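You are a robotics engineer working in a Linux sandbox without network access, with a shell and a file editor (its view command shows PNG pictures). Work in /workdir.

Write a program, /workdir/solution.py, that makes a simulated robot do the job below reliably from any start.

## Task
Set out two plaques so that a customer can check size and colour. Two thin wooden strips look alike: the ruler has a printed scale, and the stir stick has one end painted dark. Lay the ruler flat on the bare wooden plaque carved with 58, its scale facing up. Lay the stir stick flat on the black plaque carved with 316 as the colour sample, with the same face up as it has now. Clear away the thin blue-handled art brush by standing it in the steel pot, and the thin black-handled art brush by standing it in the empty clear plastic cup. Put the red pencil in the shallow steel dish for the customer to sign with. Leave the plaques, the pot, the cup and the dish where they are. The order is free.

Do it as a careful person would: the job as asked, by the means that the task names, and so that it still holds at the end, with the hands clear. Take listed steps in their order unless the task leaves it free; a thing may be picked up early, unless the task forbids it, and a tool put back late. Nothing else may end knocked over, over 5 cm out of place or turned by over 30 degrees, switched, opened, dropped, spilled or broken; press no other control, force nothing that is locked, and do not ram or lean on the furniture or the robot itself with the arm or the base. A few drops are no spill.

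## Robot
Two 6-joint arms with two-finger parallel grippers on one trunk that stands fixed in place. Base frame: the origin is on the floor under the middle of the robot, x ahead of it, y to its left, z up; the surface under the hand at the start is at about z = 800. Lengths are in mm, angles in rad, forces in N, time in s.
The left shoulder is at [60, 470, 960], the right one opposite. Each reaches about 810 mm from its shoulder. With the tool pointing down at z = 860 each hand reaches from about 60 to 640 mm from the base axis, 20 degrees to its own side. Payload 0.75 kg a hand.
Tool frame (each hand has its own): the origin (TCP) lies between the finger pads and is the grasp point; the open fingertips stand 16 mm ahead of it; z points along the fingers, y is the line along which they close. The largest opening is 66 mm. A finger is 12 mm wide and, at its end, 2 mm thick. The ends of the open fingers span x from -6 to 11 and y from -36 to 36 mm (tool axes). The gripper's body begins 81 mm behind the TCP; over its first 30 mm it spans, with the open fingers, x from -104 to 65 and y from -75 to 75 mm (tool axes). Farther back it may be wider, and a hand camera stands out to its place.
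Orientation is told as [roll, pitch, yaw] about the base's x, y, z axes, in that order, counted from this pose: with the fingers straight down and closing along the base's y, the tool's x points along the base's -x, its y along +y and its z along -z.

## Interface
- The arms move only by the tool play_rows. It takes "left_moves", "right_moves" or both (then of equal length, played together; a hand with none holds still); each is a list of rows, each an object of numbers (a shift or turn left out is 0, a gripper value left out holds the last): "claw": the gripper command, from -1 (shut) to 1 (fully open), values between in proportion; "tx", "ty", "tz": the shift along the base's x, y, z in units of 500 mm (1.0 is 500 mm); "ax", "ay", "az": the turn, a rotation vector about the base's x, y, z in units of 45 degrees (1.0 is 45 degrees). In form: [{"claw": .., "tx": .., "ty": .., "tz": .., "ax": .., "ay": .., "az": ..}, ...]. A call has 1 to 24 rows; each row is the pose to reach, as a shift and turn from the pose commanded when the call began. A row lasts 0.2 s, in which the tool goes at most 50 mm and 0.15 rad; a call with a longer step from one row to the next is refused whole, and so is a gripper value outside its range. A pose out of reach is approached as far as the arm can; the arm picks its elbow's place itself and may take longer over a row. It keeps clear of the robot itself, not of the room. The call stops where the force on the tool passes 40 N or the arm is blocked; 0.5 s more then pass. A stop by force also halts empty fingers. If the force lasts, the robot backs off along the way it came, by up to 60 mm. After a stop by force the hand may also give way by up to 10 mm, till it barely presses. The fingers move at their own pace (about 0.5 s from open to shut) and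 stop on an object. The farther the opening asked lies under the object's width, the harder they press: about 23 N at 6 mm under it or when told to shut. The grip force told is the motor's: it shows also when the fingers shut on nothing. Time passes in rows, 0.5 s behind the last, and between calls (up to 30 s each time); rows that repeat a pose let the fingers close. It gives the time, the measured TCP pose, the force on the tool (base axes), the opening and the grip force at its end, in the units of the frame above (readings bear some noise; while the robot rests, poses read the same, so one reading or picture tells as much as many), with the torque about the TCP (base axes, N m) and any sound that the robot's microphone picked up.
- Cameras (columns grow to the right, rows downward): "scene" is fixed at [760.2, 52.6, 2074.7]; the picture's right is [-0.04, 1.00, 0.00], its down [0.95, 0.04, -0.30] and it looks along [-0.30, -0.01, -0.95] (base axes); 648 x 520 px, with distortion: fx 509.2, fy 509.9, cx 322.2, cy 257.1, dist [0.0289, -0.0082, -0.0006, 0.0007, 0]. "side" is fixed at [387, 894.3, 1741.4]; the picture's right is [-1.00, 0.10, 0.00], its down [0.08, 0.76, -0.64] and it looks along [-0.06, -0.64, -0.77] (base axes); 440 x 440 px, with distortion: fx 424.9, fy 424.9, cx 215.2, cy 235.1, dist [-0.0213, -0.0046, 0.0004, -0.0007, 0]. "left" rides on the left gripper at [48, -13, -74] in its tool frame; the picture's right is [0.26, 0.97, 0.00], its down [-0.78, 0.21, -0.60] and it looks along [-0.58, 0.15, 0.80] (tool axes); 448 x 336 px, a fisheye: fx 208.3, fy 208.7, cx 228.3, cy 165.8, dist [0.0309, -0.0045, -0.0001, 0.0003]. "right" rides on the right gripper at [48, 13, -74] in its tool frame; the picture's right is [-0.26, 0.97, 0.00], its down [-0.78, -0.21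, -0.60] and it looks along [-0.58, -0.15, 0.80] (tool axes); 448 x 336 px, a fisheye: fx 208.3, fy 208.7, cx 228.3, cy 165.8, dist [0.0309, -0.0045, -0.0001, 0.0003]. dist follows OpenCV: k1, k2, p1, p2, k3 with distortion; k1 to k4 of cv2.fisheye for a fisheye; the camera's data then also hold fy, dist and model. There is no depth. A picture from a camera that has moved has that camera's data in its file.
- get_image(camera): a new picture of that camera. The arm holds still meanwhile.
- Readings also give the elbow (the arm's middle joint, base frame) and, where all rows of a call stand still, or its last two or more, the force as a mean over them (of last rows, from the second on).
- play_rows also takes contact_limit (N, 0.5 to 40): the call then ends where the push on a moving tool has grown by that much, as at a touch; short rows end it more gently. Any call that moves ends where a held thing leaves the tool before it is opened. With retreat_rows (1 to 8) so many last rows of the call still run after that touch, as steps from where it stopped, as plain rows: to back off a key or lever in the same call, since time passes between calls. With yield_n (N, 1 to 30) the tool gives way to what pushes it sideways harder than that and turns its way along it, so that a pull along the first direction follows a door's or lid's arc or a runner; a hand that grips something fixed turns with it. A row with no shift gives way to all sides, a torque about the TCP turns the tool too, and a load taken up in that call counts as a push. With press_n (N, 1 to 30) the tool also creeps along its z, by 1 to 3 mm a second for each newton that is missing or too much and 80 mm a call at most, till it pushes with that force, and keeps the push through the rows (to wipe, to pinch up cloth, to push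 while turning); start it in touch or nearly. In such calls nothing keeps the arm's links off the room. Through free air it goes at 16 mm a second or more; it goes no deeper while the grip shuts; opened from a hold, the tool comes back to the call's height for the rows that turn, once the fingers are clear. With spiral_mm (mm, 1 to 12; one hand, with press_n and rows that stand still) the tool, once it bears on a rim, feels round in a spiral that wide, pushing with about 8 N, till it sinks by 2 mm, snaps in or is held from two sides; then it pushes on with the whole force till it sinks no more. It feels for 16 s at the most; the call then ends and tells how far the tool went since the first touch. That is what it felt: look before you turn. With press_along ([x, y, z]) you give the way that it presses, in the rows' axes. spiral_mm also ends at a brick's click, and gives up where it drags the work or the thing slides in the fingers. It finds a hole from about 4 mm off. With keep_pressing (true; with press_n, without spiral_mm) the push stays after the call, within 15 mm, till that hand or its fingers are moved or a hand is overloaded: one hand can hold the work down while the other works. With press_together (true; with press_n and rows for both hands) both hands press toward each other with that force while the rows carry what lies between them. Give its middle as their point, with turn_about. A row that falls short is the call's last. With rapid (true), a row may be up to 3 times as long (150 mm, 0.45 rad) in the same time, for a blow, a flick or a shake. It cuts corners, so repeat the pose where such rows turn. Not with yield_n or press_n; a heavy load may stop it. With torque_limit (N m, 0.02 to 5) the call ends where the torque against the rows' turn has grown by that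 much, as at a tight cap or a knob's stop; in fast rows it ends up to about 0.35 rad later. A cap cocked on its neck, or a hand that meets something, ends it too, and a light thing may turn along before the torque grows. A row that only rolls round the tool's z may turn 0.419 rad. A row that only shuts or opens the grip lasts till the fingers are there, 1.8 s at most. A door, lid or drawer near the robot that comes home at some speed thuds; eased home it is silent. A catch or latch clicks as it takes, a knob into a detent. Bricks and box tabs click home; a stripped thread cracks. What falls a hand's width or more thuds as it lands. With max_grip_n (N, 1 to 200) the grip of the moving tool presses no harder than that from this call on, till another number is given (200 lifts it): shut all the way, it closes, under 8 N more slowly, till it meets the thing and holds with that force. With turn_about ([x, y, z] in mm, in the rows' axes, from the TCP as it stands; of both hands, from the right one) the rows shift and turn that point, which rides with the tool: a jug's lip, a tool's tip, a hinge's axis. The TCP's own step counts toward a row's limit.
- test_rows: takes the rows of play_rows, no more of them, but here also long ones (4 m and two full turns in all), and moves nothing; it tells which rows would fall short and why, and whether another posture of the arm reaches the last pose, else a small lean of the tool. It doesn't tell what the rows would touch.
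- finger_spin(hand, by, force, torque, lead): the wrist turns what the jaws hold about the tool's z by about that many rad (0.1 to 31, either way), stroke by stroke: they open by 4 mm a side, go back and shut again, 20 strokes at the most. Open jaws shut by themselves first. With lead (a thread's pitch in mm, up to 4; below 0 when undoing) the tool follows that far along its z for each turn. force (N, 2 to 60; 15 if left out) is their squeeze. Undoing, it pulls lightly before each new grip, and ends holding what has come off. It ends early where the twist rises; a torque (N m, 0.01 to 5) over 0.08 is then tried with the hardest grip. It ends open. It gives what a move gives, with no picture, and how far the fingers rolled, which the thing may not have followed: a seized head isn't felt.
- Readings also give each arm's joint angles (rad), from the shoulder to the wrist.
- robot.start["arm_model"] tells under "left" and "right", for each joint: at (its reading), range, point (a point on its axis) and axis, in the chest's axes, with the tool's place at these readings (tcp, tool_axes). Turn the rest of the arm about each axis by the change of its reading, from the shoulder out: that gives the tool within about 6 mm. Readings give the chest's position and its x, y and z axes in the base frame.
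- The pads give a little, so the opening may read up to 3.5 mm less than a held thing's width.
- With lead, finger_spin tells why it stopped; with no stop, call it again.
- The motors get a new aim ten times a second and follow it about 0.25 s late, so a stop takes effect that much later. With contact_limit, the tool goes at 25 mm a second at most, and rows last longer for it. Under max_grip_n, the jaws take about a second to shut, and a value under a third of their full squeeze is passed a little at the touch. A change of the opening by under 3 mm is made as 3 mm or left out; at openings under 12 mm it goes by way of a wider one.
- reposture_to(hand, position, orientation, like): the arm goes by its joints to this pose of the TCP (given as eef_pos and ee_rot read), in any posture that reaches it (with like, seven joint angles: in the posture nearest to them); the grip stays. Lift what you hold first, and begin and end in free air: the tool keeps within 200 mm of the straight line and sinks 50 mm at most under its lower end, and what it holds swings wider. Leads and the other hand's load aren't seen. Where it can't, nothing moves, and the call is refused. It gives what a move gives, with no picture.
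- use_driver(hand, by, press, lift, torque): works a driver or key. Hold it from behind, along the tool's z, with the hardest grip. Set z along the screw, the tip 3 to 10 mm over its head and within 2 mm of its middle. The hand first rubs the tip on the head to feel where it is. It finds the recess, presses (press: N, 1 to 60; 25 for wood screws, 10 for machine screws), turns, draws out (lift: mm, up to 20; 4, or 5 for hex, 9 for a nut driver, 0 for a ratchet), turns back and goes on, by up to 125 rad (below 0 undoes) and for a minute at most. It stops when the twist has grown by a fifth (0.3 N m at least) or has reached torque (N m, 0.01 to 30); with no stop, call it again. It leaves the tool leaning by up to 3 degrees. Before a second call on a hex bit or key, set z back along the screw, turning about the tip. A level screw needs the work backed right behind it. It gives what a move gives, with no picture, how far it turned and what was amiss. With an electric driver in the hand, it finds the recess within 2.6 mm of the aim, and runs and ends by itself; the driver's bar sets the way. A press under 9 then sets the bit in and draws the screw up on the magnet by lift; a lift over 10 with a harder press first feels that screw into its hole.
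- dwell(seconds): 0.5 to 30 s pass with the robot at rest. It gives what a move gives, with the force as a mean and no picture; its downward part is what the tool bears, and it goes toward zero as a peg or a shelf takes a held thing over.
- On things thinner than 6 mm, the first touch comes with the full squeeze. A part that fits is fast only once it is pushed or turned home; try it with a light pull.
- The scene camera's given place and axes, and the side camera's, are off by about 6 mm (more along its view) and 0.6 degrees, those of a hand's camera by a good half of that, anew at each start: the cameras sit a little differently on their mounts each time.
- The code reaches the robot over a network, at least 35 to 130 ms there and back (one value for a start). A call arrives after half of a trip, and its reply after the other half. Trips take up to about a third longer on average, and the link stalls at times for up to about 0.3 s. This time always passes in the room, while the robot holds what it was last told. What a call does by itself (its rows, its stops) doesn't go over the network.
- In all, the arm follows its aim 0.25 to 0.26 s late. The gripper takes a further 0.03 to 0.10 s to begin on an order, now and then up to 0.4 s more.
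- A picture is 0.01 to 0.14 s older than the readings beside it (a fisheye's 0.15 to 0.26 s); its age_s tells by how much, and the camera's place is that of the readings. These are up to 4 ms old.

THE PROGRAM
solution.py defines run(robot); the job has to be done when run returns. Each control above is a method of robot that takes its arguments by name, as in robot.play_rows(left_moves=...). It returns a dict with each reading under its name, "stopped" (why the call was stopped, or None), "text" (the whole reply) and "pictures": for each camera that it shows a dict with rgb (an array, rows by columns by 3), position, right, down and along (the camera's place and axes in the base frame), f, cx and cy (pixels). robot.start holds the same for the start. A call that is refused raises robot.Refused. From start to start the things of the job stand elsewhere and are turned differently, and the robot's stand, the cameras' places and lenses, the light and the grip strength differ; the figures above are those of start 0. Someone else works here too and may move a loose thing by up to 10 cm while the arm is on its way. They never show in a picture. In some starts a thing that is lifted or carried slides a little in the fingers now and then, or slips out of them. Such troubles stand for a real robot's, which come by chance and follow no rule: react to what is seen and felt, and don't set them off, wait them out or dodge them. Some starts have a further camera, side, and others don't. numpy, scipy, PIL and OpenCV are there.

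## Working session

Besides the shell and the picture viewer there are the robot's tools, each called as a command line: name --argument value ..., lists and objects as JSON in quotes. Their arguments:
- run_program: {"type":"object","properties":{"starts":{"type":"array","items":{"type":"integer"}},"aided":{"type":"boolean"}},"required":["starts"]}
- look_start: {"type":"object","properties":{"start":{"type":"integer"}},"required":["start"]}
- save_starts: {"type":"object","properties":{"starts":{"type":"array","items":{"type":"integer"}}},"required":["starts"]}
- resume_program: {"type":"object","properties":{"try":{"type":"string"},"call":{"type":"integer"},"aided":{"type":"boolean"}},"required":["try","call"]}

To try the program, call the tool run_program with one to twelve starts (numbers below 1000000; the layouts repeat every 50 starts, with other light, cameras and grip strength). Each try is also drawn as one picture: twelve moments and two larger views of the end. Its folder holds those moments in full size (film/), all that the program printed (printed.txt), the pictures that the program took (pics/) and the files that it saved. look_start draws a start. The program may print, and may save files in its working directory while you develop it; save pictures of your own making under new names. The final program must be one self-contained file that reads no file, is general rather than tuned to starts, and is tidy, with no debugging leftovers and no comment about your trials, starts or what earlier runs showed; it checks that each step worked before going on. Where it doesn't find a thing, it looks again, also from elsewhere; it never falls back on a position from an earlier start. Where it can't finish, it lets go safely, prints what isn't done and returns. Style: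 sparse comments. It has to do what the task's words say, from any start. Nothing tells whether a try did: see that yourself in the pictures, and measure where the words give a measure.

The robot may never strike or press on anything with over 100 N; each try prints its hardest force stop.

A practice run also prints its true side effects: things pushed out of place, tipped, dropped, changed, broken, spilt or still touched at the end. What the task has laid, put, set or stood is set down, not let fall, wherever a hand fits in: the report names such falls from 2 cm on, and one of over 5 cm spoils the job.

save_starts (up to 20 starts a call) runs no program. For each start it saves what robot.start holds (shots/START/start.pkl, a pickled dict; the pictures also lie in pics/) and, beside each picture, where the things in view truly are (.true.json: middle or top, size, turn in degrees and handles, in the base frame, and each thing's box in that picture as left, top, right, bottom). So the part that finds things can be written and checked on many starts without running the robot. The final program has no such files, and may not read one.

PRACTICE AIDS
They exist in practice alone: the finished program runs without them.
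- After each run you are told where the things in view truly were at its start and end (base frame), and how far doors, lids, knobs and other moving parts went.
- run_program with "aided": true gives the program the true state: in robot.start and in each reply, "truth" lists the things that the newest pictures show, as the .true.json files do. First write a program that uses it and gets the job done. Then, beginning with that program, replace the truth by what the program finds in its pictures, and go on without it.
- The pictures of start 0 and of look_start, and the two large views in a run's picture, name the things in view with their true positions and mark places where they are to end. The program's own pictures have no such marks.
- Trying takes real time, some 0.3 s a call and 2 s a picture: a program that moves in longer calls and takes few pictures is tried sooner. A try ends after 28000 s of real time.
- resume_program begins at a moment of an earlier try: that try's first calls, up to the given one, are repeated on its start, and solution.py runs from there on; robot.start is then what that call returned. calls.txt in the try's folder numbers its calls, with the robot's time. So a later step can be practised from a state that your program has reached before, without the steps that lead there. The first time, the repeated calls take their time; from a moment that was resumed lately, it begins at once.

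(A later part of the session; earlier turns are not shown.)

```bash
cd /workdir; cat src/e_plan.py
```

```text
# ---------------------------------------------------------------- choosing grasps, places and ways

HOVER = 100.0
PARKED = {hand: Pose([105, -225 * side, 1100], rot_z(1.39 * side) @ DOWN) for hand, side in SIDE.items()}


class Setback(Exception):
    """A step did not work out, so the table has to be looked over again."""


@dataclasses.dataclass
class Plan:
    """grasp: the tool in the thing's frame; goal: the thing in the target's frame; entry: from there to the way in."""

    cost: float
    hand: str
    thing: Thing
    target: Thing
    grasp: Pose
    goal: Pose
    entry: np.ndarray


def jaw_gap(thing):
    return thing.width + (16 if isinstance(thing, Slab) else 19)


def is_deep(target):
    return isinstance(target, Vessel) and target.height > target.rim


def grasps(thing, target):
    """Tool poses in the thing's frame, with the fingertips on the ground, and what each costs."""
    pitches = np.radians([-30, -20, -10, 0, 10, 20, 30])
    if isinstance(thing, Slab):
        spot, pitch, turn = combinations(np.arange(-75, 76, 15), pitches * 0.75, (0, np.pi))
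        cost = (spot / 25) ** 2 + (pitch / 0.1) ** 2
    elif is_deep(target):
        spot, pitch, turn = combinations((30, 40, 50, 60), pitches, (0, np.pi))
        cost = ((spot - 42) / 15) ** 2 + (pitch / 0.3) ** 2 + 4 * (turn == 0)
    else:
        spot, pitch, turn = combinations(np.arange(-50, 51, 12.5), pitches, (0, np.pi))
        cost = ((spot + 15 * np.cos(turn)) / 22) ** 2 + (pitch / 0.25) ** 2
    R = rot_z(turn) @ rot_y(pitch) @ DOWN
    return Pose(vectors(spot, 0, 4.9 * np.abs(np.sin(pitch))) - R @ FINGERTIP, R), cost


def goals(thing, target):
    """Poses in the target's frame at which to let the thing go, the ways in and what each costs."""
    if isinstance(target, Slab):
        along, across, tilt, turn = combinations((-20, 0, 20), np.arange(-30, 31, 10), np.radians(np.arange(-21, 22, 7)), (0, np.pi))
        poses = Pose(vectors(along, across, target.height + 2.5 + (thing.width / 2 + 7) * np.abs(np.sin(tilt))), rot_x(tilt) @ rot_z(turn))
        return poses, vectors(0 * along, 0, 35), (along / 25) ** 2 + (across / 16) ** 2 + (tilt / 0.2) ** 2
    if not isinstance(target, Vessel):
        return Pose([[0, 0, 2]], np.eye(3)), vectors(0, 0, [35]), np.zeros(1)
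    headings = np.linspace(0, 2 * np.pi, 24, endpoint=False)
    if is_deep(target):
        heading, turn = combinations(headings, [0])
        foot, depth = np.array([13 - target.foot, 0, 11]), target.height - 11
        slope = np.arctan2(depth, target.foot + target.rim - 30)
        entry = rot_z(heading) @ np.array([-foot[0], 0, depth + 25])
    else:
        heading, turn = combinations(headings, (0, np.pi))
        foot = np.array([22 - target.foot, 0, 12])
        slope = np.arctan2(target.height - 3, target.foot + target.rim - 24)
        entry = vectors(0 * heading, 0, target.height + 15)
    leaning = Pose(rot_z(heading) @ foot, rot_z(heading) @ rot_y(-slope))
    return leaning @ Pose(vectors(thing.length / 2, 0 * turn, -thing.height / 2), rot_z(turn)), entry, 0 * heading


def between(start, end, step):
    """Poses along the straight line, without the first."""
    twist = start.twist_to(end)
    count = int(norm(twist[:3]) / step) + 1
    return [start.twisted(twist * share) for share in np.arange(1, count + 1) / count]


def stack(poses):
    return Pose(np.stack([pose.p for pose in poses]), np.stack([pose.R for pose in poses]))


def sweep(hand, stops, shift, turn):
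    """Joint angles from stop to stop, in steps that move the tool by no more than shift and turn."""
    steps = []
    for start, end in zip(stops, stops[1:]):
        tools = tool_at(hand, np.linspace(start, end, 13))
        turns = np.arccos(np.clip((dots(tools.R[1:], tools.R[:-1]).sum(-1) - 1) / 2, -1, 1))
        count = int(12 * max(norm(np.diff(tools.p, axis=0)).max() / shift, turns.max() / turn)) + 1
        steps += list(np.linspace(start, end, count + 1)[1:])
    return np.array(steps)


def raised(hand, tool, height):
    """The pose lifted to that height, and drawn in as far as the arm's reach asks."""
    wrist = tool.p + (height - tool.p[2]) * UP - HAND * tool.R[:, 2] - shoulder(hand)
    excess = max(0, norm(wrist[:2]) - np.sqrt(max(590 ** 2 - wrist[2] ** 2, 0)))
    return Pose(np.r_[tool.p[:2] - excess * unit(wrist[:2]), height], tool.R)


def crowding(gap):
    return np.where(gap > 2.5, (np.maximum(16 - gap, 0) / 4) ** 2, np.inf)


class Planner:
    def __init__(self, world):
        self.world = world

    def gaps(self, points, ignore=()):
        """How far each point is from the things and from the robot's platform."""
        gaps = np.hypot(np.maximum(points[..., 0] - 175, 0), np.maximum(points[..., 2] - 835, 0))
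        for thing in self.world.known():
            if thing not in ignore and not isinstance(thing, Border):
                gaps = np.minimum(gaps, thing.distance(points))
        return gaps

    def clearance(self, hand, joints, opening, thing=None, grip=None, touching=None):
        """The narrowest gap in each posture. The fingertips and their load may meet the table and what is in touching."""
        middles, radii = arm_balls(hand, joints, opening)
        big = radii > 10
        fine, fine_radii, bulk = middles[..., ~big, :], radii[~big], middles[..., big, :]
        if grip:
            load, load_radii = thing.balls()
            fine = np.concatenate([fine, (tool_at(hand, joints) @ grip).place(load)], -2)
            fine_radii = np.r_[fine_radii, load_radii]
        fine_gaps = self.gaps(fine, (thing, touching))
        if touching is None:
            fine_gaps = np.minimum(fine_gaps, fine[..., 2] - TABLE)
        idle, idle_radii = self.world.arm(other(hand))
        bulk_gaps = np.minimum.reduce([
            self.gaps(bulk, [thing]), bulk[..., 2] - TABLE,
            np.hypot(np.maximum(norm(bulk[..., :2] - shoulder(hand)[:2]) - 65, 0), np.maximum(bulk[..., 2] - 990, 0)),
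            (norm(bulk[..., None, :] - idle[idle_radii > 22]) - idle_radii[idle_radii > 22]).min(-1) - 15])
        return np.minimum((fine_gaps - fine_radii).min(-1), (bulk_gaps - radii[big]).min(-1) - 3)

    def descent_cost(self, hand, thing, tools):
        steps = tools[:, None].shifted(np.outer([0, 12, 30, 60, HOVER], UP))
        joints = joints_for(hand, steps)
        gap = self.clearance(hand, joints, jaw_gap(thing), thing, touching=thing).min(-1)
        return crowding(gap) + strain(joints[:, 0]) + np.where(np.isfinite(strain(joints[:, 3])), 0, np.inf)

    def delivery_cost(self, hand, thing, target, tool, grip, entry):
        way_in = joints_for(hand, tool.shifted(np.outer(np.linspace(0, 1, 6), entry)))
        way_out = joints_for(hand, tool.shifted(np.outer([0, -25, -50], tool.R[:, 2])))
        gap = min(self.clearance(hand, way_in, thing.width, thing, grip, target).min(),
                  self.clearance(hand, way_out, jaw_gap(thing) + 10, thing, touching=target).min())
        return crowding(gap - 4) + 0.3 * strain(way_in).max() + 0.1 * strain(way_out).max()

    def deliveries(self, hand, thing, target, holds, costs):
        """The cheapest plan that takes one of these grasps on to the target."""
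        poses, entries, goal_costs = goals(thing, target)
        tools = (target.pose @ poses)[None] @ holds[:, None]
        joints = joints_for(hand, tools)
        swing = np.abs(joints - joints_for(hand, thing.pose @ holds)[:, None])[..., 3:].sum(-1)
        total = costs[:, None] + goal_costs + strain(joints) + 0.25 * swing
        best = None
        for index in np.argsort(total, axis=None)[:500]:
            i, j = np.unravel_index(index, total.shape)
            if total[i, j] >= (best.cost if best else np.inf):
                break
            cost = total[i, j] + self.delivery_cost(hand, thing, target, tools[i, j], holds[i].inverse(), target.pose.R @ entries[j])
            if cost < (best.cost if best else np.inf):
                best = Plan(cost, hand, thing, target, holds[i], poses[j], entries[j])
        return best

    def direct(self, thing, target, hands=SIDE):
        holds, costs = grasps(thing, target)
        plans = []
        for hand in hands:
            usable = np.flatnonzero(np.isfinite(strain(joints_for(hand, thing.pose @ holds))))
            if len(usable):
                total = costs[usable] + self.descent_cost(hand, thing, thing.pose @ holds[usable])
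                plans.append(self.deliveries(hand, thing, target, holds[usable], total))
        return min(filter(None, plans), key=lambda plan: plan.cost, default=None)

    def onward(self, hand, target):
        """The plan for a thing that is already in the hand."""
        return self.deliveries(hand, self.world.held[hand], target, stack([self.world.grip(hand).inverse()]), np.zeros(1))

    def free_spots(self, thing, top):
        """Empty places on the table for the thing, each as a target, with the room around it."""
        x, y, yaw = combinations(np.arange(260, 521, 30), np.arange(-560, 561, 30), np.radians(np.arange(0, 360, 30)))
        poses = Pose(vectors(x, y, TABLE), rot_z(yaw))
        points = poses.place(thing.balls()[0][::2])
        room = np.minimum(self.gaps(points, [thing]), top.room(thing)[top.cell(points)]).min(-1)
        return poses[room > 14], room[room > 14]

    def relay(self, thing, target, top):
        """The first leg of the cheapest way to the target by way of a free spot on the table."""
        poses, room = self.free_spots(thing, top)
        holds, costs = grasps(thing, target)
        nearest = min(SIDE, key=lambda hand: norm(shoulder(hand) - target.pose.p))
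        first = min(SIDE, key=lambda hand: norm(shoulder(hand) - thing.pose.p))
        easiest = np.argsort(costs)[:4]
        rough = (strain(joints_for(nearest, poses[:, None] @ holds[easiest])) + costs[easiest]).min(-1)
        rough += (np.maximum(norm(poses.p - shoulder(first)) - 540, 0) / 25) ** 2 + (np.maximum(50 - room, 0) / 12) ** 2
        start, best = thing.pose, None
        for index in np.argsort(rough + norm(poses.p - start.p) / 300)[:25]:
            spot = Thing("table")
            spot.pose = poses[index]
            leg = self.direct(thing, spot)
            thing.pose = spot.pose
            rest = leg and self.direct(thing, target)
            thing.pose = start
            if rest:
                leg.cost += rest.cost + (max(50 - room[index], 0) / 12) ** 2 + 10
                best = min(best or leg, leg, key=lambda plan: plan.cost)
                if best.cost < 20:
                    break
        return best

    def plan(self, thing, target, top):
        plan = self.direct(thing, target)
        if plan and plan.cost < 18:
            return plan
        return min(filter(None, [plan, self.relay(thing, target, top)]), key=lambda plan: plan.cost, default=None)

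    def route(self, hand, end, opening):
        """Tool poses that lead to the end through free air, as low as is safe."""
        world = self.world
        start, thing = world.tool(hand), world.held[hand]
        best, lowest = None, np.inf
        for rise in (None, 0, 25, 55, 90, 130, 180, 240, 300):
            stops = [end]
            if rise is not None:
                up, over = (raised(hand, pose, max(start.p[2], end.p[2]) + rise) for pose in (start, end))
                stops = between(start, up, 40) + [over] + between(over, end, 40)
            joints = sweep(hand, joints_for(hand, stack([start] + stops)), 14, 0.08)
            gaps = self.clearance(hand, joints, opening, thing, thing and world.grip(hand))
            cost = ((np.maximum(28 - gaps, 0) / 10) ** 4).sum() / 4 + (rise or 0) / 25 + 0.3 * (rise is not None)
            if cost < lowest and gaps.min() > min(3, gaps[0] - 2, gaps[-1] - 2) and joints[:, 4].min() > 0.15:
                best, lowest = stops, cost
        if best is None:
            raise Setback("no free way")
        return best
```

```bash
cd /workdir; cat src/f_arm.py src/g_job.py; cat dev/trace.py dev/build.py
```

```text
# ---------------------------------------------------------------- moving an arm

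def read_pose(reply, hand):
    return Pose(reply[f"{hand}_eef_pos"], Rotation.from_euler("xyz", reply[f"{hand}_ee_rot"]).as_matrix() @ DOWN)


class Arm:
    """Takes the tool to true poses, making up for the joints' offsets, sag and friction."""

    def __init__(self, robot, world, hand):
        self.robot, self.world, self.hand = robot, world, hand
        self.read(robot.start)
        self.start_anew()

    def start_anew(self):
        self.aim = self.command = self.world.joints(self.hand)
        self.sag, self.way = np.zeros(6), np.zeros(6)

    def read(self, reply):
        self.world.openings[self.hand] = reply[f"{self.hand}_opening"]
        self.world.moved(self.hand, read_pose(reply, self.hand))

    @property
    def tool(self):
        return self.world.tool(self.hand)

    @property
    def opening(self):
        return self.world.openings[self.hand]

    def friction(self, joints):
        """How far each joint trails its command; the shoulder's friction grows with its load."""
        reach = norm((skeleton(self.hand, joints)[1] - shoulder(self.hand))[:2])
        return np.radians([0.17, 0.22 + 0.0015 * reach, 0.35, 0.15, 0.2, 0.2])

    def play(self, commands, opening=None):
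        for first in range(0, len(commands), 24):
            start, rows = tool_at(self.hand, self.command), []
            for joints in commands[first:first + 24]:
                twist = start.twist_to(tool_at(self.hand, joints)) / np.repeat([500, np.pi / 4], 3)
                rows.append(dict(zip(("tx", "ty", "tz", "ax", "ay", "az"), twist.tolist())))
            if opening is not None:
                rows[0]["claw"] = float(np.clip(opening / 33 - 1, -1, 1))
            reply = self.robot.play_rows(**{f"{self.hand}_moves": rows})
            self.command = joints
            self.read(reply)
            if reply["stopped"]:
                self.start_anew()
                raise Setback(f"the {self.hand} arm was stopped: {reply['stopped']}")

    def follow(self, poses, step=20, opening=None, pressing=False):
        stops = [self.command]
        self.aim = self.aim if pressing else self.world.joints(self.hand)
        for pose in poses:
            aim = self.world.reading_for(self.hand, pose)
            self.way = np.where(np.abs(aim - self.aim) > 0.003, np.sign(aim - self.aim), self.way)
            self.aim = aim
            stops.append(aim + self.sag + self.way * self.friction(aim))
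        self.play(np.vstack([sweep(self.hand, stops, step, step / 330), stops[-1]]), opening)
        if not pressing:
            self.sag = self.sag + self.aim - self.world.joints(self.hand)

    def slide(self, pose, step=20):
        self.follow(between(self.tool, pose, 30), step)

    def is_at(self, pose, tolerance):
        twist = self.tool.twist_to(pose)
        return (norm(twist[:2]) < tolerance and abs(twist[2]) < 1.5 * tolerance and norm(twist[3:]) < tolerance / 110)

    def settle(self, pose, tolerance):
        for _ in range(6):
            if self.is_at(pose, tolerance):
                return True
            self.slide(pose)
        return self.is_at(pose, tolerance)

    def touch(self, pose):
        """Goes down to the pose and on until the hand stays behind, then takes the push off again."""
        for depth in (1.5, 3.5, 6, 9):
            self.follow([pose.shifted(-depth * UP)], step=6, pressing=True)
            if self.tool.p[2] - pose.p[2] + depth > 2.2:
                break
        self.way = np.zeros(6)
        self.aim = self.world.reading_for(self.hand, Pose([*pose.p[:2], self.tool.p[2] + 1], pose.R))
        self.play([self.aim + self.sag] * 2)

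    def set_opening(self, opening):
        self.play([self.command] * 3, opening)


# ---------------------------------------------------------------- the job

TARGETS = {"ruler": "bare plaque", "stir stick": "black plaque", "pencil": "dish", "blue brush": "pot", "black brush": "cup"}


class Job:
    def __init__(self, robot):
        self.robot = robot
        start = robot.start
        self.world = World({hand: read_pose(start, hand).inverse() @ View(start["pictures"][hand]).pose for hand in SIDE})
        self.things = self.world.things
        self.arms = {hand: Arm(robot, self.world, hand) for hand in SIDE}
        self.planner = Planner(self.world)
        self.top = None
        self.practised = set()

    def picture(self, camera):
        view = View(self.robot.get_image(camera=camera)["pictures"][camera])
        if camera in SIDE:
            self.world.moved(camera, view.pose @ self.world.mounts[camera].inverse())
        return view

    def look(self, camera):
        return self.world.look(camera, self.picture(camera))

    def travel(self, arm, pose, opening=None):
        stops = self.planner.route(arm.hand, pose, max(arm.opening, opening or 0))
        arm.follow(stops, 28 if self.world.held[arm.hand] else 42, opening)

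    def park(self):
        for hand, arm in self.arms.items():
            if not arm.is_at(PARKED[hand], 30):
                self.travel(arm, PARKED[hand], 66)

    def survey(self):
        self.park()
        world, view = self.world, self.picture("scene")
        seen = world.look("scene", view)
        self.top = TopView(world.true_view("scene", view))
        lost = [thing for thing in self.things.values() if not thing.settled and not self.is_there(seen, thing, 0.7)]
        found = self.top.long_things([thing for thing in lost if isinstance(thing, (Slab, Rod))])
        found.update({thing.name: self.top.vessel(thing) for thing in lost if isinstance(thing, Vessel)})
        for name, (score, *place) in found.items():
            if score > 0.45:
                world.put(self.things[name], place)
        for axis, name in enumerate(("near edge", "side edge")):
            border = None if self.things[name].pose else self.top.border(axis)
            if border:
                world.put(self.things[name], border[0])
                self.things[name].length = border[1]
        if lost:
            world.look("scene", view)

    def is_there(self, seen, thing, share=0.6):
        return seen[thing.name].confirms(share, 8) and not seen[thing.name, "ends"].refutes(0.4, 3)

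    def confirm(self, camera, thing):
        self.world.loosen(thing.name, [2, 2, 0.005])
        if not self.is_there(self.look(camera), thing):
            raise Setback(f"the {thing.name} is not where it was")

    def pick(self, plan):
        arm, thing = self.arms[plan.hand], plan.thing

        def above(height):
            return (thing.pose @ plan.grasp).shifted(height * UP)

        if plan.hand not in self.practised:
            self.travel(arm, raised(plan.hand, above(0), TABLE + 220), jaw_gap(thing))
            self.confirm(plan.hand, thing)
            self.practised.add(plan.hand)
        self.travel(arm, raised(plan.hand, above(0), above(HOVER).p[2]), jaw_gap(thing))
        self.confirm(plan.hand, thing)
        arm.settle(above(35), 4)
        for _ in range(3):
            arm.settle(above(11), 1.3)
            self.confirm(plan.hand, thing)
            if arm.is_at(above(11), 2.2):
                break
        arm.touch(above(0))
        arm.set_opening(0)
        self.world.take(plan.hand, thing)
        arm.slide(above(0).shifted(35 * UP), 10)
        if arm.opening < thing.width * 0.8 - 3.5:
            self.world.held[plan.hand] = None
            raise Setback(f"the {thing.name} did not come along")
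        self.look(plan.hand)

    def deliver(self, hand, target):
        arm, world = self.arms[hand], self.world
        thing, plan = world.held[hand], self.planner.onward(hand, target)
        if not plan:
            raise Setback(f"no way to the {target.name}")

        def on_way(share):
            return target.pose @ plan.goal.shifted(share * plan.entry) @ world.grip(hand).inverse()

        self.travel(arm, on_way(1))
        self.look(hand)
        if isinstance(target, Vessel):
            self.look("scene")
            arm.settle(on_way(1), 3)
            arm.settle(on_way(0.4), 3)
            self.look(hand)
            arm.settle(on_way(0.12), 2)
            arm.settle(on_way(0), 2.5)
        else:
            arm.settle(on_way(0.4), 3)
            arm.settle(on_way(0), 1.5)
        arm.set_opening(thing.width + (11 if isinstance(thing, Slab) else 20))
        world.held[hand] = None
        if target.name in self.things:
            thing.settled = True
        else:
            world.put(thing, [*thing.pose.p[:2], np.arctan2(thing.pose.R[1, 0], thing.pose.R[0, 0])])
        arm.slide(arm.tool.shifted(-50 * arm.tool.R[:, 2]), 12)
        self.look(hand)

    def recover(self):
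        for hand, arm in self.arms.items():
            if self.world.held[hand]:
                self.world.held[hand] = None
                arm.set_opening(66)

    def work(self):
        for _ in range(10):
            self.survey()
            left = [name for name in TARGETS if not self.things[name].settled]
            if not left:
                return
            plans = (self.planner.plan(self.things[name], self.things[TARGETS[name]], self.top) for name in left)
            plan = next(filter(None, plans), None)
            if not plan:
                return
            try:
                self.pick(plan)
                self.deliver(plan.hand, plan.target)
            except Setback as setback:
                print(setback)
                self.recover()


def run(robot):
    Job(robot).work()


# ======== development tracing
import pickle, time, traceback
np.set_printoptions(linewidth=250, suppress=True, precision=1)
_LOG, _CALLS, _STATE = [], [], {}
_TN = {'pot': 'brush pot', 'cup': 'mixing cup', 'dish': 'steel parts dish', 'blue brush': 'art brush', 'black brush': 'art brush'}
def _log(*a): _LOG.append(f"[{len(_CALLS)}] " + ' '.join(map(str, a)))
class _Proxy:
    def __init__(s, r): s._r = r; s.start = r.start; s.Refused = r.Refused
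    def __getattr__(s, n):
        def f(**k):
            r = getattr(s._r, n)(**k); _CALLS.append((n, k, r)); _STATE['r'] = r
            if n == 'play_rows': _STATE['move'] = r
            return r
        return f
def _truth(t):
    T = [x for x in _STATE.get('r', {}).get('truth', []) if x['name'] == _TN.get(t.name, t.name)]
    return min(T, key=lambda x: norm(np.array(x['centre']) - t.pose.p), default=None)
def _wrap(cls, name, after=None, before=None):
    old = getattr(cls, name)
    def new(s, *a, **k):
        if before: before(s, *a, **k)
        r = old(s, *a, **k)
        if after: after(s, r, *a, **k)
        return r
    setattr(cls, name, new)
def _b_look(w, cam, v, *a, **k): _STATE['tool'] = {h: w.tool(h) for h in SIDE}
def _a_look(w, r, cam, v, *a, **k):
    o = ''
    for h in SIDE:
        if h == cam:
            d = _STATE['tool'][h].twist_to(w.tool(h)); o += f" d{h[0]} {d[:3]}{np.degrees(d[3:])}"
        t = w.held[h]
        if t and h == cam:
            g = w.x[w.at[h, 'grip']]; o += f" grip {g[:3]}{np.degrees(g[3:])}"; x = _truth(t)
            if x: o += f" est-true {t.pose.place([0, 0, t.height / 2]) - x['centre']} tilt {np.degrees(np.arcsin(t.pose.R[2, 0])):.0f}/{x['tilt']} yaw {np.degrees(np.arctan2(t.pose.R[1, 0], t.pose.R[0, 0])):.0f}/{x['yaw']}"
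    _log('look', cam, ' '.join(f"{(n if isinstance(n, str) else 'e').replace(' ', '')[:7]}:{x.found:.0f}/{x.expected:.0f}" for n, x in r.items() if x.expected), o)
    if hasattr(w, 'search') and r['all'].expected:
        s = w.search; im = cv2.resize(v.rgb.astype(np.uint8), None, fx=2, fy=2, interpolation=cv2.INTER_CUBIC)
        for u, a in zip(s.pixels, w.agree): cv2.circle(im, tuple(((u + .5) * 2 - .5).round().astype(int).tolist()), 1, (0, 255, 0) if a > .3 else (255, 0, 0), -1)
        _STATE.setdefault('ims', {})[len(_CALLS)] = cv2.imencode('.jpg', im[..., ::-1])[1]
_wrap(World, 'look', _a_look, _b_look)
def _a_follow(a, r, poses, *x, **k):
    d = poses[-1].twist_to(a.tool); m = _STATE['move']
    _log(' move', a.hand[0], 'P' if k.get('pressing') else '', poses[-1].p.round(), 'err', d[:3], np.degrees(d[3:]), 'F', m[a.hand + '_force'], 'o', a.opening, 't', m['clock'])
_wrap(Arm, 'follow', _a_follow)
_wrap(Arm, 'set_opening', lambda a, r, o: _log(' jaws', o, '->', a.opening, _STATE['move'][a.hand + '_grip_force'], a.tool.p, _STATE['move']['text'][-90:].replace('\n', ' ') if 'ound' in _STATE['move']['text'] else ''))
def _show(p):
    g = p.grasp
    return f"{p.thing.name}>{p.target.name} {p.hand} cost {p.cost:.0f} spot {g.place(FINGERTIP)[0]:.0f} pitch {np.degrees(np.arcsin(g.R[0, 2])):.0f} flip {int(g.R[0, 0] > 0)} goal {p.goal.p}"
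_wrap(Job, 'pick', before=lambda j, p, *a: _log('PICK', _show(p)))
_wrap(Planner, 'onward', lambda j, p, *a: _log('DELIVER', p and _show(p)))
def _a_survey(j, r, *a, **k):
    o = []
    for t in j.things.values():
        x = t.pose and _truth(t)
        if x: o.append(f"{t.name[:7]}{'*' * t.settled} {(t.pose.p[:2] - x['centre'][:2]).round()}")
        elif not t.pose: o.append(t.name + ' LOST')
    _log('SURVEY', ' '.join(o))
_wrap(Job, 'survey', _a_survey)
_init = Setback.__init__
def _sb(s, *a): _init(s, *a); _log('SETBACK', *a)
Setback.__init__ = _sb
_run = run
def run(robot):
    t0 = time.process_time()
    try:
        _run(_Proxy(robot))
    except Exception:
        _log(traceback.format_exc()); print(traceback.format_exc())
    finally:
        _log('cpu', time.process_time() - t0)
        open('log.txt', 'w').write('\n'.join(_LOG) + '\n')
        pickle.dump((robot.start, _CALLS, _STATE.get('ims')), open('calls.pkl', 'wb'))
import glob,sys
def text(upto='z',extra=None):
    s=''.join(open(f).read() for f in sorted(glob.glob('/workdir/src/*.py')) if f.split('/')[-1][0]<=upto)
    return s+(open(extra).read() if extra else '')
if __name__=='__main__':
    s=text('z',sys.argv[1] if len(sys.argv)>1 else None).rstrip()+'\n'
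    open('/workdir/solution.py','w').write(s); open('/workdir/dev/sol.py','w').write(text())
```

```bash
cd /workdir; cut -c1-210 runs/006_start4/log.txt | grep -v ' move ' | head -120; ls runs/006_start4
```

```text
[3] look scene  
[3] look scene all:484/494 ruler:57/57 e:10/10 stirsti:55/55 e:8/8 barepla:52/54 blackpl:54/54 bluebru:23/23 e:3/3 blackbr:31/31 e:6/6 pencil:26/26 e:6/6 pot:21/21 cup:34/39 dish:36/40 nearedg:60/60 sideedg:34/
[3] SURVEY ruler [-16.  10.] stir st [-12.  10.] bare pl [-15.   6.] black p [-12.  11.] blue br [-13.  13.] black b [-16.  11.] pencil [-12.  12.] pot [-13.   9.] cup [-15.  10.] dish [-9. 11.]
[3] PICK ruler>bare plaque right cost 0 spot 0 pitch 0 flip 0 goal [ 0.   0.  21.5]
[5] look right all:230/241 ruler:70/70 e:5/5 stirsti:18/18 e:4/4 barepla:59/59 blackpl:17/18 bluebru:5/5 e:3/3 blackbr:2/5 e:0/3 pencil:22/23 e:5/6 pot:24/30 nearedg:15/15  dr [-11.5   8.4   1.8][ 3.7  1.3 -2.4
[7] look right all:176/177 ruler:77/77 e:5/5 stirsti:3/3 e:3/3 barepla:49/49 blackpl:10/10 bluebru:4/5 e:2/3 blackbr:5/5 e:3/3 pencil:17/17 e:3/3 nearedg:11/11  dr [-1.5  2.2 -0.3][-0.1 -0.1  0.1]
[10] look right all:39/112 ruler:0/73 e:0/5 barepla:14/14 blackpl:3/3 bluebru:4/4 e:3/3 pencil:17/17 e:3/3  dr [-0.7 -0.1 -1. ][-0.  -0.1  0.1]
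[10] SETBACK the ruler is not where it was
[12] look scene all:427/494 ruler:0/57 e:0/10 stirsti:55/55 e:8/8 barepla:52/54 blackpl:54/54 bluebru:23/23 e:3/3 blackbr:31/31 e:6/6 pencil:26/26 e:6/6 pot:21/21 cup:34/39 dish:36/40 nearedg:61/61 sideedg:34/3
[12] look scene all:479/489 ruler:52/52 e:7/7 stirsti:55/55 e:8/8 barepla:52/54 blackpl:54/54 bluebru:23/23 e:3/3 blackbr:31/31 e:6/6 pencil:26/26 e:6/6 pot:21/21 cup:34/39 dish:36/40 nearedg:61/61 sideedg:34/3
[12] SURVEY ruler [-13.   9.] stir st [-11.   8.] bare pl [-12.   6.] black p [-11.  11.] blue br [-12.  11.] black b [-12.   8.] pencil [-10.  11.] pot [-11.   8.] cup [-13.   8.] dish [-9.  9.]
[12] PICK ruler>bare plaque right cost 0 spot 0 pitch 0 flip 0 goal [ 0.   0.  21.5]
[14] look right all:212/215 ruler:77/77 e:5/5 stirsti:15/15 e:4/4 barepla:42/42 blackpl:7/7 bluebru:12/12 e:3/3 blackbr:2/3 e:0/1 pencil:22/22 e:6/6 pot:6/8 cup:14/14 nearedg:14/14  dr [-1.   1.8  0.2][ 0.2 -0.
[17] look right all:119/120 ruler:72/72 e:5/5 stirsti:6/6 barepla:11/11 bluebru:7/7 e:3/3 pencil:21/21 e:6/6 nearedg:3/3  dr [-0.3  0.1 -0.6][-0.   0.   0.1]
[21]  jaws 0 -> 32.7 33.0 [ 358.  -334.7  815.6] 
[23] look right all:113/113 ruler:56/56 e:5/5 stirsti:10/11 e:4/4 barepla:18/18 bluebru:0/0 pencil:22/22 e:6/6 nearedg:7/7  dr [ 0.  -0.1 -0.1][0. 0. 0.] grip [ 1.1  0.3 -0.2][-0.8 -0.2 -0.1] est-true [-11.5   
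[23] DELIVER ruler>bare plaque right cost 0 spot 2 pitch 0 flip 0 goal [ 0.   0.  21.5]
[25] look right all:105/114 ruler:47/56 e:5/5 stirsti:13/13 e:4/4 barepla:32/32 blackpl:13/13  dr [-1.7 -2.1 -1.2][-0.   0.1 -0.1] grip [0.1 0.2 0.7][-0.1 -0.3 -0.2] est-true [-11.3   5.3  -1.1] tilt -1/1 yaw 1
[28]  jaws 45 -> 44.9 0.1 [ 576.5 -421.1  837.8] 
[30] look right all:71/71 stirsti:19/19 e:4/4 barepla:39/39 blackpl:14/14  dr [-0.2 -0.3 -0.5][ 0. -0. -0.]
[32] look scene all:429/438 stirsti:55/55 e:8/8 barepla:53/54 blackpl:54/54 bluebru:23/23 e:3/3 blackbr:31/31 e:6/6 pencil:26/26 e:6/6 pot:21/21 cup:35/39 dish:36/40 nearedg:61/61 sideedg:34/34 
[32] SURVEY ruler* [-12.   5.] stir st [-11.   8.] bare pl [-12.   6.] black p [-11.  11.] blue br [-12.  11.] black b [-12.   8.] pencil [-10.  10.] pot [-11.   8.] cup [-12.   8.] dish [-9.  8.]
[32] PICK stir stick>black plaque left cost 2 spot -15 pitch 0 flip 1 goal [20. 10. 24.]
[34] look left all:189/192 stirsti:63/63 e:4/4 blackpl:41/41 bluebru:20/20 e:3/3 pencil:9/9 e:3/3 dish:28/31 nearedg:28/28  dl [-8.1 11.2  1.5][-0.7  2.5  0.5]
[36] look left all:148/149 stirsti:68/68 e:4/4 blackpl:25/25 bluebru:9/9 e:3/3 pencil:10/10 e:3/3 dish:15/15 nearedg:21/21  dl [-0.4  0.9  0.3][-0.1 -0.   0.1]
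[41] look left all:92/95 stirsti:66/66 e:4/4 blackpl:8/9 bluebru:4/4 pencil:7/9 e:3/3 nearedg:7/7  dl [-1.   0.7 -0.9][ 0.1 -0.2 -0.2]
[44]  jaws 0 -> 0.0 26.0 [434.6 132.7 822.2] 
[45] SETBACK the stir stick did not come along
[48] look scene all:430/438 stirsti:55/55 e:8/8 barepla:54/54 blackpl:54/54 bluebru:23/23 e:3/3 blackbr:31/31 e:6/6 pencil:26/26 e:6/6 pot:21/21 cup:35/39 dish:36/40 nearedg:61/61 sideedg:34/34 
[48] SURVEY ruler* [-12.   5.] stir st [-10.   6.] bare pl [-12.   6.] black p [-10.  11.] blue br [-10.   9.] black b [-11.   6.] pencil [-9.  9.] pot [-10.   6.] cup [-11.   7.] dish [-8.  7.]
[48] PICK stir stick>black plaque left cost 2 spot -15 pitch 0 flip 1 goal [ 0.   0.  26.5]
[50] look left all:137/138 stirsti:67/67 e:4/4 blackpl:24/24 bluebru:9/9 e:3/3 pencil:8/8 e:3/3 dish:10/11 nearedg:19/19  dl [-1.   1.6  0.3][-0.1  0.1  0. ]
[54] look left all:91/93 stirsti:65/65 e:4/4 blackpl:8/8 bluebru:4/4 pencil:7/9 e:3/3 nearedg:7/7  dl [-0.4  0.1 -0.4][ 0.  -0.2 -0.1]
[58]  jaws 0 -> 25.7 32.8 [435.4 131.5 815.8] 
[60] look left all:76/82 stirsti:46/46 e:4/4 blackpl:5/10 bluebru:9/9 e:3/3 pencil:8/9 e:3/3 nearedg:8/8  dl [ 0.4 -0.1 -0.4][-0.   0.2  0.1] grip [ 0.  -0.1  0.3][ 0.4  0.3 -0.1] est-true [-9.6  7.  -1.1] tilt
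[60] DELIVER stir stick>black plaque left cost 2 spot -14 pitch -0 flip 1 goal [20. 10. 24.]
[62] look left all:80/80 stirsti:45/45 e:4/4 blackpl:28/28 bluebru:7/7 e:3/3 nearedg:1/1  dl [-0.2  0.2 -0. ][ 0.  -0.1  0.1] grip [-0.2 -0.2  0.2][ 0.6  0.4 -0.1] est-true [-10.3   7.5  -0.8] tilt 0/7 yaw -90/
[67]  jaws 38 -> 38.0 0.1 [537.8 160.5 837.1] 
[69] look left all:52/52 blackpl:36/36 bluebru:11/11 e:3/3 pencil:3/3 e:3/3 nearedg:2/2  dl [ 0.1  0.2 -0.6][ 0.   0.1 -0. ]
[72] look scene all:374/383 barepla:54/54 blackpl:54/54 bluebru:23/23 e:3/3 blackbr:31/31 e:6/6 pencil:26/26 e:6/6 pot:21/21 cup:34/39 dish:36/40 nearedg:61/61 sideedg:34/34 
[72] SURVEY ruler* [-12.   5.] stir st* [-10.   8.] bare pl [-12.   6.] black p [-10.  11.] blue br [-10.   9.] black b [-11.   6.] pencil [-9.  9.] pot [-10.   6.] cup [-11.   7.] dish [-7.  6.]
[72] PICK pencil>dish left cost 0 spot 12 pitch 0 flip 1 goal [-28.8  28.8  35.6]
[74] look left all:126/135 blackpl:20/20 blackbr:8/8 pencil:47/50 e:3/6 cup:36/42 nearedg:14/14 sideedg:2/2  dl [-1.   0.4  1.3][-0.1  0.   0.1]
[77] look left all:87/88 blackpl:15/15 blackbr:11/11 pencil:47/47 e:3/3 cup:13/13 nearedg:1/1  dl [0.  0.3 0.2][-0.1  0.  -0. ]
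[81]  jaws 0 -> 5.9 33.3 [366.8  14.5 817.1] 
[83] look left all:39/40 blackpl:17/17 pencil:16/16 cup:2/3 nearedg:4/4  dl [-0.4 -0.2 -1.2][-0.  0.  0.] grip [-0.1 -0.   0.8][ 0.1 -1.3  0.1] est-true [-10.6   7.1  -1.7] tilt -1/4 yaw 62/63.0
[83] DELIVER pencil>dish left cost 0 spot 12 pitch 1 flip 1 goal [-35.3  20.4  35.6]
[86] look left all:35/35 pencil:16/16 dish:19/19  dl [-0.9 -0.1 -0.6][-0.  0. -0.] grip [-0.5  0.   1.9][-0.1 -3.2  0.2] est-true [-6.9  7.1 -1.8] tilt 15/18 yaw 150/150.0
[87] look scene all:331/336 barepla:54/54 blackpl:54/54 bluebru:23/23 e:3/3 blackbr:31/31 e:6/6 pot:21/21 cup:34/39 dish:25/25 nearedg:54/54 sideedg:34/34 
[90] look left all:35/37 pencil:16/18 e:0/2 dish:19/19  dl [-0.4 -0.   0.3][-0. -0. -0.] grip [-1.1  0.1  2.8][-0.4 -4.3  0.3] est-true [-7.2  7.3 -2.1] tilt 17/22 yaw 150/151.0
[93]  jaws 27.4 -> 27.1 0.0 [406.3 544.5 856.9] 
[95] look left all:37/38 dish:37/38  dl [0.  0.3 0.2][-0.  0. -0.]
[97] look scene all:349/356 barepla:54/54 blackpl:54/54 bluebru:23/23 e:3/3 blackbr:31/31 e:6/6 pot:21/21 cup:34/39 dish:36/39 nearedg:61/61 sideedg:34/34 
[97] SURVEY ruler* [-12.   5.] stir st* [-10.   8.] bare pl [-12.   6.] black p [-10.  11.] blue br [-10.   9.] black b [-11.   6.] pencil* [-14.  10.] pot [-10.   6.] cup [-11.   7.] dish [-7.  6.]
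[97] PICK blue brush>table left cost 11 spot -12 pitch 0 flip 0 goal [0. 0. 2.]
[99] look left all:65/66 barepla:5/5 blackpl:7/7 bluebru:51/52 e:3/3 sideedg:3/3  dl [-0.3  1.5 -0.8][-0. -0. -0.]
[102] look left all:60/62 blackpl:7/7 bluebru:46/48 e:3/3 nearedg:7/7  dl [0.1 0.2 0.5][ 0.  0. -0.]
[106]  jaws 0 -> 6.3 32.8 [265.7 230.8 815.9] 
[108] look left all:28/28 barepla:2/2 blackpl:1/1 bluebru:16/16 nearedg:9/9  dl [-0.2  0.  -0.1][-0.   0.   0.1] grip [-0.4 -0.5  0.8][ 1.7 -0.4 -0.5] est-true [-7.4  6.9 -1.7] tilt 0/6 yaw -63/-63.0
[108] DELIVER blue brush>table left cost 0 spot -13 pitch -0 flip 0 goal [0. 0. 2.]
[110] look left all:42/42 blackpl:18/18 bluebru:16/16 nearedg:7/7 sideedg:2/2  dl [-0.4 -0.1  0.1][-0.1 -0.  -0.1] grip [-0.5 -0.6  1. ][ 1.9  0.  -0.3] est-true [-9.9  6.1 -1.7] tilt -1/4 yaw -90/-90.0
[113]  jaws 29.0 -> 29.0 0.1 [289.6  51.1 817.3] 
[115] look left all:97/98 barepla:1/1 blackpl:19/19 bluebru:49/49 e:3/3 cup:15/16 nearedg:7/7 sideedg:7/7  dl [ 0.3 -0.6 -0.2][0.  0.1 0. ]
[117] look scene all:357/366 barepla:53/54 blackpl:54/54 bluebru:32/32 e:6/6 blackbr:31/31 e:6/6 pot:20/21 cup:34/39 dish:36/39 nearedg:62/62 sideedg:34/34 
[117] SURVEY ruler* [-12.   5.] stir st* [-10.   8.] bare pl [-12.   6.] black p [-10.  11.] blue br [-10.   7.] black b [-11.   6.] pencil* [-14.  10.] pot [-10.   6.] cup [-11.   7.] dish [-7.  6.]
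[117] PICK blue brush>pot right cost 1 spot 40 pitch 0 flip 1 goal [ 21.1 -21.1 108.2]
[119] look right all:95/98 blackpl:27/27 bluebru:58/61 e:3/6 nearedg:11/11  dr [-2.5 -0.2  2.9][ 0.2 -0.3 -0.2]
[123] look right all:69/72 blackpl:9/9 bluebru:54/57 e:3/6 nearedg:6/6  dr [0.1 0.1 0.5][0.1 0.  0.1]
[127]  jaws 0 -> 7.3 33.4 [289.6   4.5 815.5] 
[129] look right all:29/29 blackpl:14/14 bluebru:7/7 e:3/3 nearedg:8/8  dr [ 0.2  0.  -0.2][ 0.1 -0.1  0.1] grip [0.1 0.1 0.1][-0.2 -0.2  0.3] est-true [-9.9  6.8 -0.6] tilt 0/2 yaw -90/-90.0
[129] DELIVER blue brush>pot right cost 1 spot 40 pitch -0 flip 1 goal [ 21.1 -21.1 108.2]
[132] look right all:79/82 barepla:31/31 bluebru:7/7 e:3/3 blackbr:8/11 e:3/3 pot:3/3 nearedg:2/2 sideedg:28/28  dr [-0.6  0.4 -0.6][ 0.5  0.  -0.5] grip [0.1 0.1 0.1][-0.2 -0.1  0.3] est-true [-9.5  6.4 -3.2] 
[133] look scene all:274/282 barepla:49/54 blackpl:54/54 blackbr:31/31 e:6/6 pot:13/13 dish:36/39 nearedg:57/58 sideedg:34/34 
[136] look right all:94/95 barepla:38/38 bluebru:7/7 e:3/3 blackbr:23/24 e:2/3 pot:3/3 sideedg:23/23  dr [-0.3  0.6  1.1][ 0. -0.  0.] grip [0.1 0.1 0. ][-0.2  0.   0.3] est-true [-10.1   6.4  -2.1] tilt 62/62 
[139]  jaws 29.0 -> 29.4 0.0 [ 452.3 -162.7  946. ] 
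[141] look right all:92/102 barepla:40/41 blackbr:30/33 e:0/3 pot:9/15 sideedg:12/12  dr [-0.4  0.5  0.6][ 0.1 -0.1 -0.1]
[143] look scene all:323/333 barepla:53/54 blackpl:54/54 blackbr:31/31 e:6/6 pot:19/20 cup:34/39 dish:36/39 nearedg:62/62 sideedg:34/34 
[143] SURVEY ruler* [-12.   5.] stir st* [-10.   8.] bare pl [-12.   6.] black p [-10.  11.] blue br* [-6.  7.] black b [-11.   7.] pencil* [-14.  10.] pot [-10.   6.] cup [-11.   7.] dish [-7.  6.]
[143] PICK black brush>cup right cost 1 spot 40 pitch 0 flip 1 goal [-46.    0.  100.8]
[145] look right all:82/90 barepla:8/8 blackbr:51/58 e:3/6 nearedg:13/13 sideedg:11/11  dr [-0.4  0.3 -0.4][-0.1  0.1  0.3]
[150] look right all:70/75 blackbr:50/55 e:3/6 nearedg:7/7 sideedg:13/13  dr [-0.6  0.3  0. ][ 0.1  0.  -0. ]
[154]  jaws 0 -> 7.3 32.8 [ 266.8 -431.9  816.4] 
[156] look right all:16/16 blackbr:7/7 e:3/3 nearedg:8/8 sideedg:1/1  dr [ 0.1  0.1 -0.1][ 0.   0.  -0.1] grip [ 0.2 -0.  -0. ][ 0.1  0.2 -0.1] est-true [-9.6  5.6 -0.8] tilt 0/2 yaw 126/126.0
[156] DELIVER black brush>cup right cost 1 spot 40 pitch -0 flip 1 goal [-46.    0.  100.8]
[159] look right all:11/11 blackbr:7/7 e:3/3 cup:4/4  dr [ 0.1 -0.   0. ][-0. -0. -0.] grip [ 0.1 -0.  -0.3][ 0.1  0.8 -0.1] est-true [-10.6   7.   -1.6] tilt 56/55 yaw 178/178.0
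[160] look scene all:275/286 barepla:52/54 blackpl:54/54 pot:19/20 cup:20/26 dish:36/39 nearedg:60/60 sideedg:34/34 
[163] look right all:10/10 blackbr:7/7 e:3/3 cup:3/3  dr [-0.2  0.1 -0.1][-0.  0.  0.] grip [ 0.1 -0.  -0.6][ 0.1  1.5 -0.1] est-true [-11.4   7.1  -2.3] tilt 56/54 yaw -180/-180.0
[166]  jaws 29.0 -> 29.4 0.1 [ 221.3 -186.3  939.5] 
[168] look right all:39/41 cup:39/41  dr [-0.5 -0.2 -0.8][ 0.2 -0.  -0.1]
[170] look scene all:292/300 barepla:52/54 blackpl:54/54 pot:19/20 cup:34/37 dish:36/39 nearedg:63/63 sideedg:34/34 
[170] SURVEY ruler* [-12.   5.] stir st* [-10.   8.] bare pl [-12.   6.] black p [-10.  11.] blue br* [-6.  7.] black b* [-17.   7.] pencil* [-14.  10.] pot [-10.   6.] cup [-11.   7.] dish [-7.  6.]
[170] cpu 14.142414674
calls.pkl
calls.txt
film
film.png
log.txt
pics
printed.txt
solution.py
```

```bash
cd /workdir/dev; cat tr.py; for n in ruler stir pencil "art brush" plaque pot cup dish; do echo == $n; python tr.py ../runs/006_start4 "$n" | cut -c1-150 | head -24; done
```

```text
import pickle,sys
st,calls,ims=pickle.load(open(sys.argv[1]+'/calls.pkl','rb')); last={}
for i,(n,k,r) in enumerate(calls,1):
    for x in r.get('truth',[]):
        if x['name'].startswith(sys.argv[2]):
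            key=(x['name'],x['centre'][1]<-200 and x['name']=='art brush'); v=(x['centre'],x['yaw'],x['tilt'])
            if last.get(key)!=v: print(i,n[:4],x['name'],v)
            last[key]=v
== ruler
1 play ruler ([420.0, -370.0, 801.0], -90.0, 0)
8 play ruler ([370.0, -345.0, 801.0], -91.0, 0)
21 play ruler ([369.0, -345.0, 802.0], -91.0, 0)
22 play ruler ([369.0, -346.0, 835.0], -91.0, 0)
24 play ruler ([588.0, -432.0, 853.0], -80.0, 1)
26 play ruler ([588.0, -431.0, 837.0], -79.0, 0)
27 play ruler ([589.0, -431.0, 827.0], -79.0, 0)
28 play ruler ([589.0, -431.0, 821.0], -79.0, 0)
== stir
1 play stir stick ([444.0, 107.0, 802.0], -93.0, 0)
58 play stir stick ([443.0, 107.0, 802.0], -93.0, 0)
59 play stir stick ([443.0, 107.0, 834.0], -93.0, 0)
61 play stir stick ([550.0, 135.0, 864.0], -90.0, 7)
63 play stir stick ([549.0, 137.0, 841.0], -90.0, 7)
64 play stir stick ([547.0, 136.0, 823.0], -90.0, 6)
65 play stir stick ([551.0, 136.0, 829.0], -90.0, 7)
66 play stir stick ([549.0, 135.0, 826.0], -90.0, 6)
67 play stir stick ([549.0, 135.0, 821.0], -90.0, 0)
== pencil
1 play pencil ([373.0, -1.0, 804.0], 63.0, 0)
81 play pencil ([372.0, -1.0, 804.0], 63.0, 3)
82 play pencil ([372.0, -2.0, 834.0], 63.0, 4)
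84 play pencil ([417.0, 536.0, 900.0], 150.0, 18)
85 play pencil ([416.0, 537.0, 900.0], 150.0, 18)
88 play pencil ([418.0, 536.0, 898.0], 151.0, 22)
89 play pencil ([416.0, 534.0, 863.0], 151.0, 22)
91 play pencil ([417.0, 535.0, 848.0], 151.0, 23)
92 play pencil ([416.0, 535.0, 842.0], 151.0, 23)
93 play pencil ([422.0, 533.0, 832.0], 150.0, 19)
== art brush
1 play art brush ([279.0, 216.0, 805.0], -63.0, 0)
1 play art brush ([298.0, -467.0, 805.0], 125.0, 0)
106 play art brush ([277.0, 215.0, 805.0], -63.0, 6)
107 play art brush ([278.0, 214.0, 837.0], -63.0, 6)
108 get_ art brush ([278.0, 214.0, 838.0], -63.0, 6)
109 play art brush ([297.0, 33.0, 837.0], -90.0, 4)
111 play art brush ([300.0, 34.0, 823.0], -90.0, 4)
112 play art brush ([300.0, 35.0, 808.0], -90.0, 4)
113 play art brush ([300.0, 35.0, 805.0], -90.0, 0)
127 play art brush ([299.0, 35.0, 805.0], -90.0, 2)
128 play art brush ([299.0, 33.0, 835.0], -90.0, 2)
130 play art brush ([429.0, -115.0, 1017.0], -70.0, 41)
131 play art brush ([477.0, -178.0, 1036.0], -47.0, 62)
134 play art brush ([476.0, -184.0, 1032.0], -44.0, 62)
135 play art brush ([464.0, -172.0, 964.0], -46.0, 62)
137 play art brush ([459.0, -167.0, 926.0], -44.0, 62)
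138 play art brush ([457.0, -164.0, 912.0], -44.0, 62)
139 play art brush ([456.0, -167.0, 899.0], -46.0, 59)
154 play art brush ([298.0, -467.0, 805.0], 125.0, 3)
155 play art brush ([300.0, -466.0, 841.0], 126.0, 2)
157 play art brush ([246.0, -220.0, 1002.0], 169.0, 48)
158 play art brush ([225.0, -190.0, 998.0], 178.0, 55)
159 get_ art brush ([456.0, -167.0, 899.0], -46.0, 59)
159 get_ art brush ([225.0, -190.0, 998.0], 178.0, 55)
== plaque
== pot
== cup
== dish
```

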